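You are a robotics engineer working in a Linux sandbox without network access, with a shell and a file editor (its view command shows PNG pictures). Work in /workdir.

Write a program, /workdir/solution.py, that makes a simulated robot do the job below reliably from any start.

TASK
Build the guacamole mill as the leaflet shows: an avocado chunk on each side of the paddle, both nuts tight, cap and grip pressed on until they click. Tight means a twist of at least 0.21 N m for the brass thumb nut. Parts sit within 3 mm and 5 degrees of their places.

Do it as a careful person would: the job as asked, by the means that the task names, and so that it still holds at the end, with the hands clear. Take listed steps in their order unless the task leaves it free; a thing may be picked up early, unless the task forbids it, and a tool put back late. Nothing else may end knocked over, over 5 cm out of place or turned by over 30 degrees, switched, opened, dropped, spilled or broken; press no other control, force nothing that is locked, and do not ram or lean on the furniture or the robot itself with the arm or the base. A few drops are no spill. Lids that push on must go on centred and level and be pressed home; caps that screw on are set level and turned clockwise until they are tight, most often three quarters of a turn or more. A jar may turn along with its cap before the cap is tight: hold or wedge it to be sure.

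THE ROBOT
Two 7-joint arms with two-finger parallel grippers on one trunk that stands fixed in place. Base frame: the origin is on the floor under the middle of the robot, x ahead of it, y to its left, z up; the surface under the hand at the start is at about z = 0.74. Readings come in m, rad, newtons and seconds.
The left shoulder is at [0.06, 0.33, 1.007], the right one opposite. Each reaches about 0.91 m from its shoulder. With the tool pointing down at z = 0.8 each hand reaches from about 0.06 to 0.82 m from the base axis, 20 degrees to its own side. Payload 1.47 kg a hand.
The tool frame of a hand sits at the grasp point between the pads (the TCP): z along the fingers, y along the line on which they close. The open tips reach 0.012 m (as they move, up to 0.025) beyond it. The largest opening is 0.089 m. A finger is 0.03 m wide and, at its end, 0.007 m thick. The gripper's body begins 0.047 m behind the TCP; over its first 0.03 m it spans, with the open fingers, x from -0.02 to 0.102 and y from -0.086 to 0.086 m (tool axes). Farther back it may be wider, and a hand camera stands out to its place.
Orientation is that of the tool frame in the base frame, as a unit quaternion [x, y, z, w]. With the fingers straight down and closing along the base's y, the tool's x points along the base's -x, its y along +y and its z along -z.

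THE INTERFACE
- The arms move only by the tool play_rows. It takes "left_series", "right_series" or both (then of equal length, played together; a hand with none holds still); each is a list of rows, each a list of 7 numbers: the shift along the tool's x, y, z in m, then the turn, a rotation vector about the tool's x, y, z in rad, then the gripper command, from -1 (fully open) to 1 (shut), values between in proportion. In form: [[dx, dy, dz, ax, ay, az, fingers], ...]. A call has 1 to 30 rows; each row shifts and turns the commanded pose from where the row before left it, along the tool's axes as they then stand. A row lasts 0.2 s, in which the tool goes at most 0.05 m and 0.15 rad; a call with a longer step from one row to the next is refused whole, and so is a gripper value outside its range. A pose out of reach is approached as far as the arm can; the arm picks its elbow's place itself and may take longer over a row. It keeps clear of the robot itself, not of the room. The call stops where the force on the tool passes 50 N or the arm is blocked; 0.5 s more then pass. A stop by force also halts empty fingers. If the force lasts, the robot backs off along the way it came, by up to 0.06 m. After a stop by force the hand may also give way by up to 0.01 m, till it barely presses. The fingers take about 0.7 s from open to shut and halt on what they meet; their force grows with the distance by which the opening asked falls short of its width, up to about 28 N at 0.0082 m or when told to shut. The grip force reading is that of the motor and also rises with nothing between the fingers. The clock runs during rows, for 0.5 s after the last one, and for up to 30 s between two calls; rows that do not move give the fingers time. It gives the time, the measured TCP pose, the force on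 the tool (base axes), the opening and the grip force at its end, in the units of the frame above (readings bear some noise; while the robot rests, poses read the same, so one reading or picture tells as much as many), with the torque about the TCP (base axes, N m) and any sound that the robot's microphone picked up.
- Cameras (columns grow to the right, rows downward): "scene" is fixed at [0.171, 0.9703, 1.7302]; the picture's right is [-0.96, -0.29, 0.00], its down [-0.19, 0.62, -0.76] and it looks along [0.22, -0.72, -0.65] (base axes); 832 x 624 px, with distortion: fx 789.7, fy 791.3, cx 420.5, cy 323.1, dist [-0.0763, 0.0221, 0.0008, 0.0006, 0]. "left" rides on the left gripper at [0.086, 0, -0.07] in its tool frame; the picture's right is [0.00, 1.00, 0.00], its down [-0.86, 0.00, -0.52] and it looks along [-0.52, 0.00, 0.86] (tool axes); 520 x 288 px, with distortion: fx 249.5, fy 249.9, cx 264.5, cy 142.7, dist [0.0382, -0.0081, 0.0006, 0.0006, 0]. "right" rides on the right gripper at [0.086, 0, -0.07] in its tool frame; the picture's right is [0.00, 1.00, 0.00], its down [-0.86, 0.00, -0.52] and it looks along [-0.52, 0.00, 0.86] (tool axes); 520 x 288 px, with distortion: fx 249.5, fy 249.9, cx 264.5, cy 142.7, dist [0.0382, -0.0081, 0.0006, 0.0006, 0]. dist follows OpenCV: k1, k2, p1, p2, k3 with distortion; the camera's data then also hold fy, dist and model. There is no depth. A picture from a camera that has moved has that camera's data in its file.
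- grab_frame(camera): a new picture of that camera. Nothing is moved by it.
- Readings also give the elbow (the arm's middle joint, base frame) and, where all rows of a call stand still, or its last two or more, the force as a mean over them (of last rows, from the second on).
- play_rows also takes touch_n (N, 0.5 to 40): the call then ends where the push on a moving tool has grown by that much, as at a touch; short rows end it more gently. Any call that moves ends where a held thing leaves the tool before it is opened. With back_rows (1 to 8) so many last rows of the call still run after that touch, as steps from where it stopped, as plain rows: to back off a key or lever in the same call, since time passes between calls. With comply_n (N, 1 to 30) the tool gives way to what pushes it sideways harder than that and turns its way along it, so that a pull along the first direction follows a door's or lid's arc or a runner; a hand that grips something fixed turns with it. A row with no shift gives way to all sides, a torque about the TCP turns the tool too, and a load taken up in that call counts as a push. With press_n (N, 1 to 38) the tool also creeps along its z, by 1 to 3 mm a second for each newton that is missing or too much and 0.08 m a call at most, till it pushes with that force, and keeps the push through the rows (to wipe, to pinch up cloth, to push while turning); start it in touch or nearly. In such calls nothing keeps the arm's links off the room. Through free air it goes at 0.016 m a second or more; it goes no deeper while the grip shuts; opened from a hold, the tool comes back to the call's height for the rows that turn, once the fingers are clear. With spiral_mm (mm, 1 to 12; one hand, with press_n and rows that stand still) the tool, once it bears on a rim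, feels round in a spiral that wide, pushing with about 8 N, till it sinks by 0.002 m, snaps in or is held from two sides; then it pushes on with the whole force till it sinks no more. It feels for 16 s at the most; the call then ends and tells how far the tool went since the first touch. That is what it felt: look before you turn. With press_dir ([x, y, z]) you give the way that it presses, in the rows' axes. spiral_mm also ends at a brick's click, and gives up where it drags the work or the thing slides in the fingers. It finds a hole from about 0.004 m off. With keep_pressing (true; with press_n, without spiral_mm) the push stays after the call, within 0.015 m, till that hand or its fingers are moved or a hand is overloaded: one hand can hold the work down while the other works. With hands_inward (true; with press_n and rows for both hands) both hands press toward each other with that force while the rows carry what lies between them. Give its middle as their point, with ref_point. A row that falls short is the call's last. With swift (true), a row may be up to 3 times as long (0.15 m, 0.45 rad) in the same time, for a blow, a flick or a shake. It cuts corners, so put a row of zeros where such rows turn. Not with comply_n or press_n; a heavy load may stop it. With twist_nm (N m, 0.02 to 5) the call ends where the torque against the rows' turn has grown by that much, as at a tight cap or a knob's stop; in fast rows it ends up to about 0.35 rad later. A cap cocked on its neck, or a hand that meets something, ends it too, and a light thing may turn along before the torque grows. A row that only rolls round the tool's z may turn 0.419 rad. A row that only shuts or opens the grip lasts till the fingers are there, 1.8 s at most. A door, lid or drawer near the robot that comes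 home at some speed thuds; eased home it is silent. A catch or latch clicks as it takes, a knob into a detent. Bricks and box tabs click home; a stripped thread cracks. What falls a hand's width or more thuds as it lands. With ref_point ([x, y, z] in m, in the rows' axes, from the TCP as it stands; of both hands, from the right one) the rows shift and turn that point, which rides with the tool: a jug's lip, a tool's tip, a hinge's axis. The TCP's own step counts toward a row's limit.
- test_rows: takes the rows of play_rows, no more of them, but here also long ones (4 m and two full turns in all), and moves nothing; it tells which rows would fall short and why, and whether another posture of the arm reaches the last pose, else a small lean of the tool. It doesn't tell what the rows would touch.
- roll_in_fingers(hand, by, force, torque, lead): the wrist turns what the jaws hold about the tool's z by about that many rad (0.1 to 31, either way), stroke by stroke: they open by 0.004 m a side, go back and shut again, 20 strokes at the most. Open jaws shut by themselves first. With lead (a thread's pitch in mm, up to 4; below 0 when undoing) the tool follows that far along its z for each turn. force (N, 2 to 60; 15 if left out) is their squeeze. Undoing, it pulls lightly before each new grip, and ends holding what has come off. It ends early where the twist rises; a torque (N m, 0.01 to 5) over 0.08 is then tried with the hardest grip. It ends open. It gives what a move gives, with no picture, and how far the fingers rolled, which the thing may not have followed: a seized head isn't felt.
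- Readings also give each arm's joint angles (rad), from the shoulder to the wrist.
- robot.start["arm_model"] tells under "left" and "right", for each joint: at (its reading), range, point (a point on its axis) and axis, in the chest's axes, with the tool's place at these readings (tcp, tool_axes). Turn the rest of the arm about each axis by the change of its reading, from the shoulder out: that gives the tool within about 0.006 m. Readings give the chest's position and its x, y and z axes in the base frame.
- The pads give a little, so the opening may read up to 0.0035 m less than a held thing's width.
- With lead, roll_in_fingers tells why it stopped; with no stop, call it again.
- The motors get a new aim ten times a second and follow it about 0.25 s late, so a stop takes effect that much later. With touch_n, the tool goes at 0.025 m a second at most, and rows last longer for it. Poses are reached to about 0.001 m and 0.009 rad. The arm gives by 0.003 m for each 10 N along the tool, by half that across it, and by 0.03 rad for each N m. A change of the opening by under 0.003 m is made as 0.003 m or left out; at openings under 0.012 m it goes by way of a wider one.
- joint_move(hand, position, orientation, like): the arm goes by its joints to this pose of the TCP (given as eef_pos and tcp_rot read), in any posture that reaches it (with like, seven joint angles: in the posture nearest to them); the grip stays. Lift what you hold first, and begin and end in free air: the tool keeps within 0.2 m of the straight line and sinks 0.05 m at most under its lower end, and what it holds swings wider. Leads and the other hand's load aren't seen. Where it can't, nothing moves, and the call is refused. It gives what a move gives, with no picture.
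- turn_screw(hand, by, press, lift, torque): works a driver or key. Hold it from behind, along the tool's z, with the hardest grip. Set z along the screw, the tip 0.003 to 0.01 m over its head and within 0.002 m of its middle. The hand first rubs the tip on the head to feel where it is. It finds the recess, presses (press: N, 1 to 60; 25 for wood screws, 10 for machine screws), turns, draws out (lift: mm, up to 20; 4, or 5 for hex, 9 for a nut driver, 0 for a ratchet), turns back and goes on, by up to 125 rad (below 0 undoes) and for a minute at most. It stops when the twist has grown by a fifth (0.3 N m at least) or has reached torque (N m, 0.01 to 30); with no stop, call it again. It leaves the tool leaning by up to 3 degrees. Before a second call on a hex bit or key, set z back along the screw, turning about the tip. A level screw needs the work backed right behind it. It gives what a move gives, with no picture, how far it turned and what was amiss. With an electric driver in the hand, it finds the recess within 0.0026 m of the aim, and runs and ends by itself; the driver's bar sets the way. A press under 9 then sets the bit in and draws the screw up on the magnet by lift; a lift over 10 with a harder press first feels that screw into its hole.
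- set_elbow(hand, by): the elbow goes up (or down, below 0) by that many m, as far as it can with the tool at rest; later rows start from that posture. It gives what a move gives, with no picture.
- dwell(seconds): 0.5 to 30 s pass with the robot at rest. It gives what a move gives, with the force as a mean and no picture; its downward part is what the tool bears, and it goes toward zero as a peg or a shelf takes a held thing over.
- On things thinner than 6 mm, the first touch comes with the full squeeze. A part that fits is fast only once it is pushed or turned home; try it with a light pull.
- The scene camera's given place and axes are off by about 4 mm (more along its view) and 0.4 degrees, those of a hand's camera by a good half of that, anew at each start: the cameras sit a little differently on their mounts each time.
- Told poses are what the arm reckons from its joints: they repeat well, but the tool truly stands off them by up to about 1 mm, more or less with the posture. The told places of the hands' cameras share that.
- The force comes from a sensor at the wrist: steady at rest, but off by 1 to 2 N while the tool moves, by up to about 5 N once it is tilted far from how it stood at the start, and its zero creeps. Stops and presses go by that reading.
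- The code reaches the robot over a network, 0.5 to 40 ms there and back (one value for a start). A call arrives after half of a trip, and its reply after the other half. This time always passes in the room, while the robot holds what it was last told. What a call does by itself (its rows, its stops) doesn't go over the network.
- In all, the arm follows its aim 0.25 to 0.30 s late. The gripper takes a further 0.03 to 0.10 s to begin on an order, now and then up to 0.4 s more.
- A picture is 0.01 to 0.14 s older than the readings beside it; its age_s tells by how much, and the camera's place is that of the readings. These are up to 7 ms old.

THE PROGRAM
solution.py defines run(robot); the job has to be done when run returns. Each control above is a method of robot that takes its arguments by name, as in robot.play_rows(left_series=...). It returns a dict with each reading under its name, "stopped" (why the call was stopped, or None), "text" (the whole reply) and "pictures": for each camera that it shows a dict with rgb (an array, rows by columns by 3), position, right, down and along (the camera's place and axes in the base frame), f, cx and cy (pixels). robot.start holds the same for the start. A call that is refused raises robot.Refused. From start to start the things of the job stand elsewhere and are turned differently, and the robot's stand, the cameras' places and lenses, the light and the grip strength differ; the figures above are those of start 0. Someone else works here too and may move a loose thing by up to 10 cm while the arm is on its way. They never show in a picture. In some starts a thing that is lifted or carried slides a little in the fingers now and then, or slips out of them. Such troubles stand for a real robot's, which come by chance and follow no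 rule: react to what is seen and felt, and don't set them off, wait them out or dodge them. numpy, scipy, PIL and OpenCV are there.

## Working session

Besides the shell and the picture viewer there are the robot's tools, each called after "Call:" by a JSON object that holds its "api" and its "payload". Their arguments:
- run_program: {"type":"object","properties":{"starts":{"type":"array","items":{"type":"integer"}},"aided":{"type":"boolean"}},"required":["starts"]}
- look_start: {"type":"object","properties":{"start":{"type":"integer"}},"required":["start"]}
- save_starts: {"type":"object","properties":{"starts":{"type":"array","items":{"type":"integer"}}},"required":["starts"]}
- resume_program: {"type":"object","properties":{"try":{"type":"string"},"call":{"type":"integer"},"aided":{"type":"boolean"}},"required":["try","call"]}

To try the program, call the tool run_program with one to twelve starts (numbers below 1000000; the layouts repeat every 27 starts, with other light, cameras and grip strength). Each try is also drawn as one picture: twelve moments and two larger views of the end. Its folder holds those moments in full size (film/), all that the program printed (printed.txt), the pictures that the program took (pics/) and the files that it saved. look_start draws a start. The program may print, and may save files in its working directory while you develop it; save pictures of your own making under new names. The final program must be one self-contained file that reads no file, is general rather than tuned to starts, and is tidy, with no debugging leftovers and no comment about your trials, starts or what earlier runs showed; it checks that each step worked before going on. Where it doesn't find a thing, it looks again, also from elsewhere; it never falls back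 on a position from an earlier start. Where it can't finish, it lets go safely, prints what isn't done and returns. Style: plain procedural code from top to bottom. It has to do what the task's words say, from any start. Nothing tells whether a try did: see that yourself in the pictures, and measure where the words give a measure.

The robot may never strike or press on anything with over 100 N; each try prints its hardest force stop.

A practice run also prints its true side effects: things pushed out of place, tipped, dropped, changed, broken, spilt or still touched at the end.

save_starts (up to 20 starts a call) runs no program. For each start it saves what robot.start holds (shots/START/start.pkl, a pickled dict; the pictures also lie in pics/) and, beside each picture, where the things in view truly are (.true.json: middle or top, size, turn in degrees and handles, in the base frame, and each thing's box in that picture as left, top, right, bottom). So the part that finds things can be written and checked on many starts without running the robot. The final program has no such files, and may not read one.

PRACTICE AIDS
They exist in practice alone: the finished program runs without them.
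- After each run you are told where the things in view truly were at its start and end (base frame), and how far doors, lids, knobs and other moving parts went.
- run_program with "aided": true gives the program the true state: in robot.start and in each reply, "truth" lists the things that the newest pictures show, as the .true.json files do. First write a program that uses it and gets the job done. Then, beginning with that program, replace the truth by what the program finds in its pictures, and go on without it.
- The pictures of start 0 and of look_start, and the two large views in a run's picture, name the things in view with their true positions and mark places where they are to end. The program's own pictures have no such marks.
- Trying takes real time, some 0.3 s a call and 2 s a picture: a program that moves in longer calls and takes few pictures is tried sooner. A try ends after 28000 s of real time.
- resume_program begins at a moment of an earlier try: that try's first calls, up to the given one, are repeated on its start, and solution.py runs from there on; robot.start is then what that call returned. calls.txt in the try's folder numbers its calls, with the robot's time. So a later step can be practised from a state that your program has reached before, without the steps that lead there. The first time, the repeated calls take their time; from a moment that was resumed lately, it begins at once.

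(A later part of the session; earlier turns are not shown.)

```bash
cd /workdir; wc -l dev/*.py; cat dev/10_head.py dev/20_camera.py dev/30_arms.py
```

```text
   100 dev/10_head.py
   123 dev/20_camera.py
   156 dev/30_arms.py
   123 dev/40_parts.py
   352 dev/50_seeing.py
   224 dev/60_routes.py
   133 dev/62_survey.py
   117 dev/64_grips.py
   146 dev/66_seats.py
   607 dev/70_steps.py
   161 dev/75_job.py
     8 dev/addbat.py
    29 dev/bench.py
    48 dev/dbg.py
   115 dev/dry.py
    15 dev/e1.py
    52 dev/e2.py
    16 dev/e3.py
    18 dev/e4.py
    32 dev/e5.py
    80 dev/fingers.py
    16 dev/geo.py
    40 dev/kin.py
    43 dev/lib0.py
    27 dev/lib1.py
    11 dev/mont.py
    12 dev/moved.py
    42 dev/plantest.py
     2 dev/sub.py
    29 dev/t1.py
    21 dev/t2.py
    21 dev/t3.py
   125 dev/tool.py
    60 dev/x_drop.py
    10 dev/x_survey.py
    10 dev/z.py
  3124 total
"""Builds the guacamole mill in the leaflet's order, by sight and by touch."""

import collections
import functools

import cv2
import numpy as np
from scipy.spatial import ConvexHull, cKDTree
from scipy.spatial.transform import Rotation

MM = 0.001
X, Y, Z = np.eye(3)
HANDS = ('right', 'left')
SHOULDERS = {'right': (0.06, -0.33), 'left': (0.06, 0.33)}
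STATE = {}


class Setback(Exception):
    """A step did not go as planned."""


# ---------------------------------------------------------------- geometry

def unit(v):
    return np.asarray(v, float) / max(np.linalg.norm(v), 1e-12)


def turn(vector):
    """Rotation matrix of a rotation vector."""
    return cv2.Rodrigues(np.array(vector, float))[0]


def turn_of(matrix):
    """Rotation vector of a rotation matrix."""
    return Rotation.from_matrix(matrix[:3, :3]).as_rotvec()


def frame(place=(0, 0, 0), axes=None):
    pose = np.eye(4)
    pose[:3, 3] = place
    if axes is not None:
        pose[:3, :3] = axes
    return pose


def inverse(pose):
    return np.linalg.inv(pose)


def apply(pose, points):
    return np.asarray(points, float) @ pose[:3, :3].T + pose[:3, 3]


def shifted(pose, by):
    return frame(pose[:3, 3] + by, pose[:3, :3])


def swing(start, end):
    """The smallest rotation that takes one direction to another."""
    start, end = unit(start), unit(end)
    axis = np.cross(start, end)
    if np.linalg.norm(axis) < 1e-9:
        axis = np.cross(start, X if abs(start[0]) < 0.9 else Y)
    return turn(unit(axis) * np.arccos(np.clip(start @ end, -1, 1)))


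def lean_of(pose):
    """Angle between a thing's own z and the vertical, in degrees."""
    return np.degrees(np.arccos(np.clip(pose[2, 2], -1, 1)))


def heading_of(pose):
    level = swing(pose[:3, 2], Z) @ pose[:3, :3]
    return np.arctan2(level[1, 0], level[0, 0])


def wrap(angle, period=2 * np.pi):
    return (angle + period / 2) % period - period / 2


def circle(radius, z, x=0.0, y=0.0):
    count = int(np.clip(1300 * radius, 16, 72))
    angle = (np.arange(count) + 0.5) * 2 * np.pi / count
    return np.c_[x + radius * np.cos(angle), y + radius * np.sin(angle), np.full(count, float(z))]


def lathe(*profile, x=0.0, y=0.0):
    """Points on a turned shape, from (radius, height) pairs; all in mm."""
    rings = [np.linspace(a, b, int(np.hypot(*np.subtract(a, b)) / 5) + 2) for a, b in zip(profile, profile[1:])]
    return np.vstack([circle(radius * MM, z * MM, x * MM, y * MM) for radius, z in np.vstack(rings or profile)])


def slab(width, length, low, high, corner=0.0, y=0.0, spacing=5):
    """Points in a plate with rounded corners and its length along y; all in mm."""
    grid = np.meshgrid(*[np.linspace(a, b, int((b - a) / spacing) + 2) for a, b in
                         ((-width / 2, width / 2), (-length / 2, length / 2), (low, high))])
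    points = np.stack(grid, -1).reshape(-1, 3)
    beyond = points - np.clip(points, *np.outer([-1, 1], [width / 2 - corner, length / 2 - corner, np.inf]))
    points -= beyond * np.maximum(0, 1 - corner / (np.linalg.norm(beyond, axis=1)[:, None] + 1e-9))
    return (points + Y * y) * MM

# ---------------------------------------------------------------- the hand cameras

CAMERA_DIP = 0.5435
CAMERA_MOUNT = frame([0.086, 0, -0.07], turn(-Y * CAMERA_DIP) @ turn(Z * np.pi / 2))
FULL_OPENING = 0.089
# Straight stretches of the outline of one fully open finger, in the tool's axes.
FINGER_EDGES = MM * np.array([
    [[15.0, -51.6, 11.54], [15.0, -47.6, 11.54]], [[9.0, -44.4, 11.15], [-11.0, -44.4, 11.09]],
    [[-13.88, -44.4, 7.0], [-13.99, -44.4, -12.0]], [[15.0, -52.3, -1.0], [15.0, -52.3, 8.0]],
    [[15.0, -53.28, -22.0], [15.0, -53.23, -8.0]]])


def tip_reach(opening):
    """How far the finger tips reach beyond the TCP at an opening."""
    return np.sqrt(0.055 ** 2 - (opening / 2 - 0.009) ** 2) - 0.0305


def make_view(hand, picture, opening, mount):
    """A picture freed of its distortion, with the poses of its tool and its camera."""
    lens = np.array([[picture['f'], 0, picture['cx']], [0, picture['fy'], picture['cy']], [0, 0, 1]])
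    maps = cv2.initUndistortRectifyMap(lens, np.array(picture['dist'], float), None, lens,
                                       picture['rgb'].shape[1::-1], cv2.CV_32FC1)
    image = cv2.remap(picture['rgb'].astype(np.float32), *maps, cv2.INTER_CUBIC, borderMode=cv2.BORDER_REPLICATE)
    axes = Rotation.from_matrix(np.array([picture['right'], picture['down'], picture['along']]).T).as_matrix()
    tool = frame(picture['position'], axes) @ inverse(CAMERA_MOUNT)
    return {'image': cv2.GaussianBlur(np.maximum(image, 0), (0, 0), 0.7), 'lens': lens, 'tool': tool,
            'eye': tool @ mount, 'hand': hand, 'opening': opening, 'maps': {}}


def project(view, points):
    local = (np.asarray(points, float) - view['eye'][:3, 3]) @ view['eye'][:3, :3]
    return local[..., :2] / np.maximum(local[..., 2:], 0.01) * np.diag(view['lens'])[:2] + view['lens'][:2, 2]


def rays(view, pixels):
    flat = (np.asarray(pixels, float) - view['lens'][:2, 2]) / np.diag(view['lens'])[:2]
    return np.concatenate([flat, np.ones_like(flat[..., :1])], -1) @ view['eye'][:3, :3].T


def on_level(view, pixels, z):
    """Where the rays of pixels meet the level plane at height z."""
    way = rays(view, pixels)
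    return view['eye'][:3, 3] + way * (z - view['eye'][2, 3]) / np.minimum(way[..., 2:], -1e-6)


def sample(image, pixels):
    pixels = np.asarray(pixels, np.float32)
    return cv2.remap(image, pixels[..., 0], pixels[..., 1], cv2.INTER_LINEAR, borderMode=cv2.BORDER_REPLICATE)


def visible(view, points, margin=1.2 * MM):
    """Which points lie inside the picture and not behind a finger."""
    pixels = project(view, points)
    height, width = view['image'].shape[:2]
    seen = (pixels > 5).all(1) & (pixels < [width - 6, height - 6]).all(1)
    to_tool = inverse(view['tool'])
    eye = apply(to_tool, view['eye'][:3, 3])
    way = apply(to_tool, points) - eye + 1e-9
    for low, high in finger_boxes(view['opening']):
        a, b = (low - margin - eye) / way, (high + margin - eye) / way
        enter, leave = np.minimum(a, b).max(1), np.maximum(a, b).min(1)
        seen &= (enter > leave) | (enter > 1)
    return seen


def finger_boxes(opening):
    """Both fingers as boxes (low corner, high corner) in the tool's axes."""
    half, tip = opening / 2, tip_reach(opening)
    one = np.array([[[-0.015, half, tip - 0.011], [0.015, half + 0.0075, tip]],
                    [[-0.016, half, tip - 0.045], [0.016, half + 0.0135, tip - 0.011]],
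                    [[-0.013, half - 0.001, -0.06], [0.013, half + 0.028, tip - 0.041]]])
    return np.concatenate([one, np.sort(one * [1, -1, 1], axis=1)])


def find_edges(view, pixels, normals, reach, likeness):
    """Along each outward normal: the offset of the edge at which likeness falls, and its strength."""
    steps = np.arange(-reach - 3, reach + 3.01, 0.5)
    line = pixels[:, None] + steps[None, :, None] * normals[:, None]
    colour = sample(view['image'], line)
    slope = np.linalg.norm(colour[:, 3:] - colour[:, :-3], axis=2)
    like = sample(likeness, line)
    fall = np.maximum(like[:, :-7] - like[:, 7:], 0)
    slope, middle = slope[:, 2:-2], steps[:-7] + 1.75
    peak = np.zeros(slope.shape, bool)
    peak[:, 1:-1] = (slope[:, 1:-1] >= slope[:, :-2]) & (slope[:, 1:-1] >= slope[:, 2:])
    score = peak * fall * np.minimum(slope / 10, 1) * np.exp(-0.5 * (middle / (reach + 1)) ** 2)
    best, row = np.clip(score.argmax(1), 1, slope.shape[1] - 2), np.arange(len(pixels))
    before, at, after = slope[row, best - 1], slope[row, best], slope[row, best + 1]
    fine = np.clip((before - after) / (2 * (before - 2 * at + after) - 1e-6), -0.5, 0.5)
    return middle[best] + 0.5 * fine, score[row, best]


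def edge_rows(view, spots, pixels, normals, reach, likeness):
    """For spots on an outline: their place, their edge's offset for a shift along each axis, its offset and strength."""
    slopes = [((project(view, spots + 1e-4 * axis) - pixels) * normals).sum(1) / 1e-4 for axis in np.eye(3)]
    return np.c_[spots, np.transpose(slopes), np.transpose(find_edges(view, pixels, normals, reach, likeness))]


def finger_rows(view, reach):
    """The edge rows of the fully open fingers."""
    ends = apply(view['tool'], np.concatenate([FINGER_EDGES, FINGER_EDGES[:, ::-1] * [1, -1, 1]]))
    spots = np.linspace(ends[:, 0], ends[:, 1], 8).reshape(-1, 3)
    pixels = project(view, spots)
    normals = (project(view, spots + 0.01 * np.tile(ends[:, 1] - ends[:, 0], (8, 1))) - pixels)[:, ::-1] * [1, -1]
    normals /= np.linalg.norm(normals, axis=1)[:, None]
    return edge_rows(view, spots, pixels, normals, reach, -np.log(view['image'].mean(2) + 10))


def effect_on(rows, centre, axes):
    """How the offsets of edge rows change with a shift along some axes and a turn about them."""
    return np.c_[rows[:, 3:6] @ axes, np.cross(rows[:, :3] - centre, rows[:, 3:6]) @ axes]


def robust_step(change, offsets, weights, spread, so_far, reach):
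    """Least squares step that explains the edge offsets, with strays weighed down and a prior."""
    step = np.zeros(len(spread))
    for scale in np.maximum([reach / 2, reach / 4, reach / 8, reach / 8], 0.4):
        weight = weights / (1 + ((offsets - change @ step) / scale) ** 2) ** 1.5 / 0.3 ** 2
        normal = change.T @ (change * weight[:, None]) + np.diag(spread ** -2.0)
        step = np.linalg.solve(normal, change.T @ (weight * offsets) - so_far / spread ** 2)
    return step, offsets - change @ step



# ---------------------------------------------------------------- the arms

def command(name, **arguments):
    """Calls one of the robot's controls and keeps its readings."""
    try:
        reply = getattr(STATE['robot'], name)(**arguments)
    except STATE['robot'].Refused as refusal:
        raise Setback(f'the robot refused a call: {refusal}') from refusal
    STATE['readings'].update(reply)
    STATE['heard'] += reply.get('heard') or ''
    return reply


def reading(hand, name):
    return np.array(STATE['readings'][f'{hand}_{name}'], float)


def tool_pose(hand):
    return frame(reading(hand, 'eef_pos'), Rotation.from_quat(reading(hand, 'tcp_rot')).as_matrix())


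def pointing_down(heading, pitch=0.0):
    """Tool axes with the camera toward a heading; a pitch tips the fingers to the camera's side."""
    return turn(Z * heading) @ np.diag([1.0, -1, -1]) @ turn(Y * pitch)


def arm_frames(hand, angles):
    """For rows of joint angles: the tool's poses, and each joint's point and axis."""
    model = {key: np.array(value, float) for key, value in STATE['robot'].start['arm_model'][hand].items()}
    axes = np.tile(np.eye(3), (len(angles), 1, 1))
    shift = np.tile(np.array(STATE['robot'].start['chest position'], float), (len(angles), 1))
    points, directions = [], []
    for point, axis, change in zip(model['point'], model['axis'], (angles - model['at']).T):
        points.append(axes @ point + shift)
        directions.append(axes @ axis)
        axes = axes @ Rotation.from_rotvec(np.outer(change, unit(axis))).as_matrix()
        shift = points[-1] - axes @ point
    poses = np.tile(np.eye(4), (len(angles), 1, 1))
    poses[:, :3, :3], poses[:, :3, 3] = axes @ model['tool_axes'].T, axes @ model['tcp'] + shift
    return poses, np.stack(points, 1), np.stack(directions, 1)


def postures(hand, goals, near=None):
    """Joint angles, with the elbow up, for many tool poses, and which of them the arm takes with ease."""
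    goals = np.array(goals)
    angles = np.zeros((len(goals), 7)) + ([0, 0, 0, 2, 0, 1.2, 0] if near is None else near)
    if near is None:
        outward = goals[:, :3, 3] - [*SHOULDERS[hand], 0]
        level = goals[:, 2, 2] > -0.1
        angles[level, 4] = 2 * np.sign(np.cross(outward, goals[:, :3, 2])[level, 2]) * (1 if hand == 'right' else -1)
    for count in range(40):
        poses, points, axes = arm_frames(hand, angles)
        twist = Rotation.from_matrix(goals[:, :3, :3] @ poses[:, :3, :3].transpose(0, 2, 1)).as_rotvec()
        miss = np.hstack([goals[:, :3, 3] - poses[:, :3, 3], 0.3 * twist])
        effect = np.concatenate([np.cross(axes, poses[:, None, :3, 3] - points), 0.3 * axes], 2)
        effect[:, 2] = 0
        if count < 6 and near is None:
            effect[:, 4] = 0
        pull = np.linalg.solve(effect.transpose(0, 2, 1) @ effect + 2e-4 * np.eye(6), miss[..., None])
        step = (effect @ pull)[..., 0]
        angles += step / np.maximum(1, np.abs(step / [0.4, 0.4, 1, 0.4, 0.3, 0.4, 1.5]).max(1))[:, None]
        if count > 6 and np.abs(step).max() < 1e-3:
            break
    if near is None:
        angles[:, 6] = wrap(angles[:, 6])
    low, high = np.array([-2.0, -1.8, -3, 0.12, -2.8, -0.5, -3.25]), np.array([2.0, 1.8, 3, 3.1, 2.8, 2.9, 3.25])
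    ease = np.linalg.svd(effect, compute_uv=False)[:, 5]
    good = (np.linalg.norm(miss, axis=1) < MM) & (angles > low).all(1) & (angles < high).all(1)
    return angles, good & (ease > np.where(angles[:, 3] < 0.8, 0.018, 0.028))


def rows_between(start, end, fingers, stride):
    way, spin = end[:3, 3] - start[:3, 3], turn_of(inverse(start) @ end)
    count = int(max(1, np.ceil(np.linalg.norm(way) / stride), np.ceil(np.linalg.norm(spin) / 0.1)))
    return [[*(way / count @ start[:3, :3] @ turn(spin * row / count)).tolist(), *(spin / count).tolist(), fingers]
            for row in range(count)]


def play(hand, rows, **options):
    """Plays rows; returns why they were stopped, or None."""
    for first in range(0, len(rows), 30):
        stopped = command('play_rows', **{f'{hand}_series': rows[first:first + 30]}, **options)['stopped']
        if stopped:
            return stopped
    return None


def note_aim(hand, goal, stopped):
    """Keeps the commanded pose, from which the next rows count."""
    astray = np.linalg.norm(tool_pose(hand)[:3, 3] - goal[:3, 3]) > 0.01
    STATE['aim'][hand] = tool_pose(hand) if stopped or astray else goal


def move(hand, *goals, stride=0.025, **options):
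    """Takes the tool in straight lines through some poses; returns why it was stopped, or None."""
    path = [STATE['aim'][hand], *goals]
    stopped = play(hand, [row for start, end in zip(path, goals)
                          for row in rows_between(start, end, STATE['fingers'][hand], stride)], **options)
    note_aim(hand, goals[-1], stopped)
    return stopped


def go(hand, *goals, **options):
    """A move through free air."""
    stopped = move(hand, *goals, **options)
    if stopped:
        raise Setback(f'the {hand} hand was {stopped}')


def lift(hand, height, stride=0.015):
    go(hand, shifted(STATE['aim'][hand], Z * height), stride=stride)


def stand_still(hand, rows=2, **options):
    """Plays rows that do not move the tool, for what the options do."""
    reply = command('play_rows', **{f'{hand}_series': [[0, 0, 0, 0, 0, 0, STATE['fingers'][hand]]] * rows}, **options)
    STATE['aim'][hand] = tool_pose(hand) if options else STATE['aim'][hand]
    return reply


def set_opening(hand, opening):
    fingers = float(np.clip(1 - 2 * opening / FULL_OPENING, -1, 1))
    if fingers != STATE['fingers'][hand]:
        STATE['fingers'][hand] = fingers
        stand_still(hand, 1)


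def swing_to(hand, goal, angles):
    """Takes the tool to a pose by the arm's joints, or, where that is refused, by rows along the same way."""
    try:
        stopped = command('joint_move', hand=hand, position=goal[:3, 3].tolist(),
                          orientation=Rotation.from_matrix(goal[:3, :3]).as_quat().tolist(),
                          like=np.clip(angles, -2.95, [3.1] * 6 + [2.95]).tolist())['stopped']
        note_aim(hand, goal, stopped)
    except Setback:
        now = reading(hand, 'joint angles')
        path = arm_frames(hand, np.linspace(now, angles, int(np.abs(angles - now).max() / 0.09) + 2))[0]
        stopped = move(hand, *path[1:-1], goal) or STATE['aim'][hand] is not goal and 'short of its goal'
    if stopped:
        raise Setback(f'the {hand} hand was {stopped}')


def look(hand):
    picture = command('grab_frame', camera=hand)['pictures'][hand]
    return make_view(hand, picture, float(reading(hand, 'width')), STATE['mount'][hand])


def get_ready(robot):
    STATE.update(robot=robot, readings=dict(robot.start), aim={}, fingers={}, mount={}, wood={}, parts=[], battens=[],
                 held=None, plan=None, heard='', failed=collections.Counter())
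    STATE['least gap'] = 1.5 * MM
    for hand in HANDS:
        STATE['aim'][hand], STATE['fingers'][hand] = tool_pose(hand), -1.0
        STATE['mount'][hand] = calibrate([make_view(hand, robot.start['pictures'][hand], FULL_OPENING, CAMERA_MOUNT)])
```

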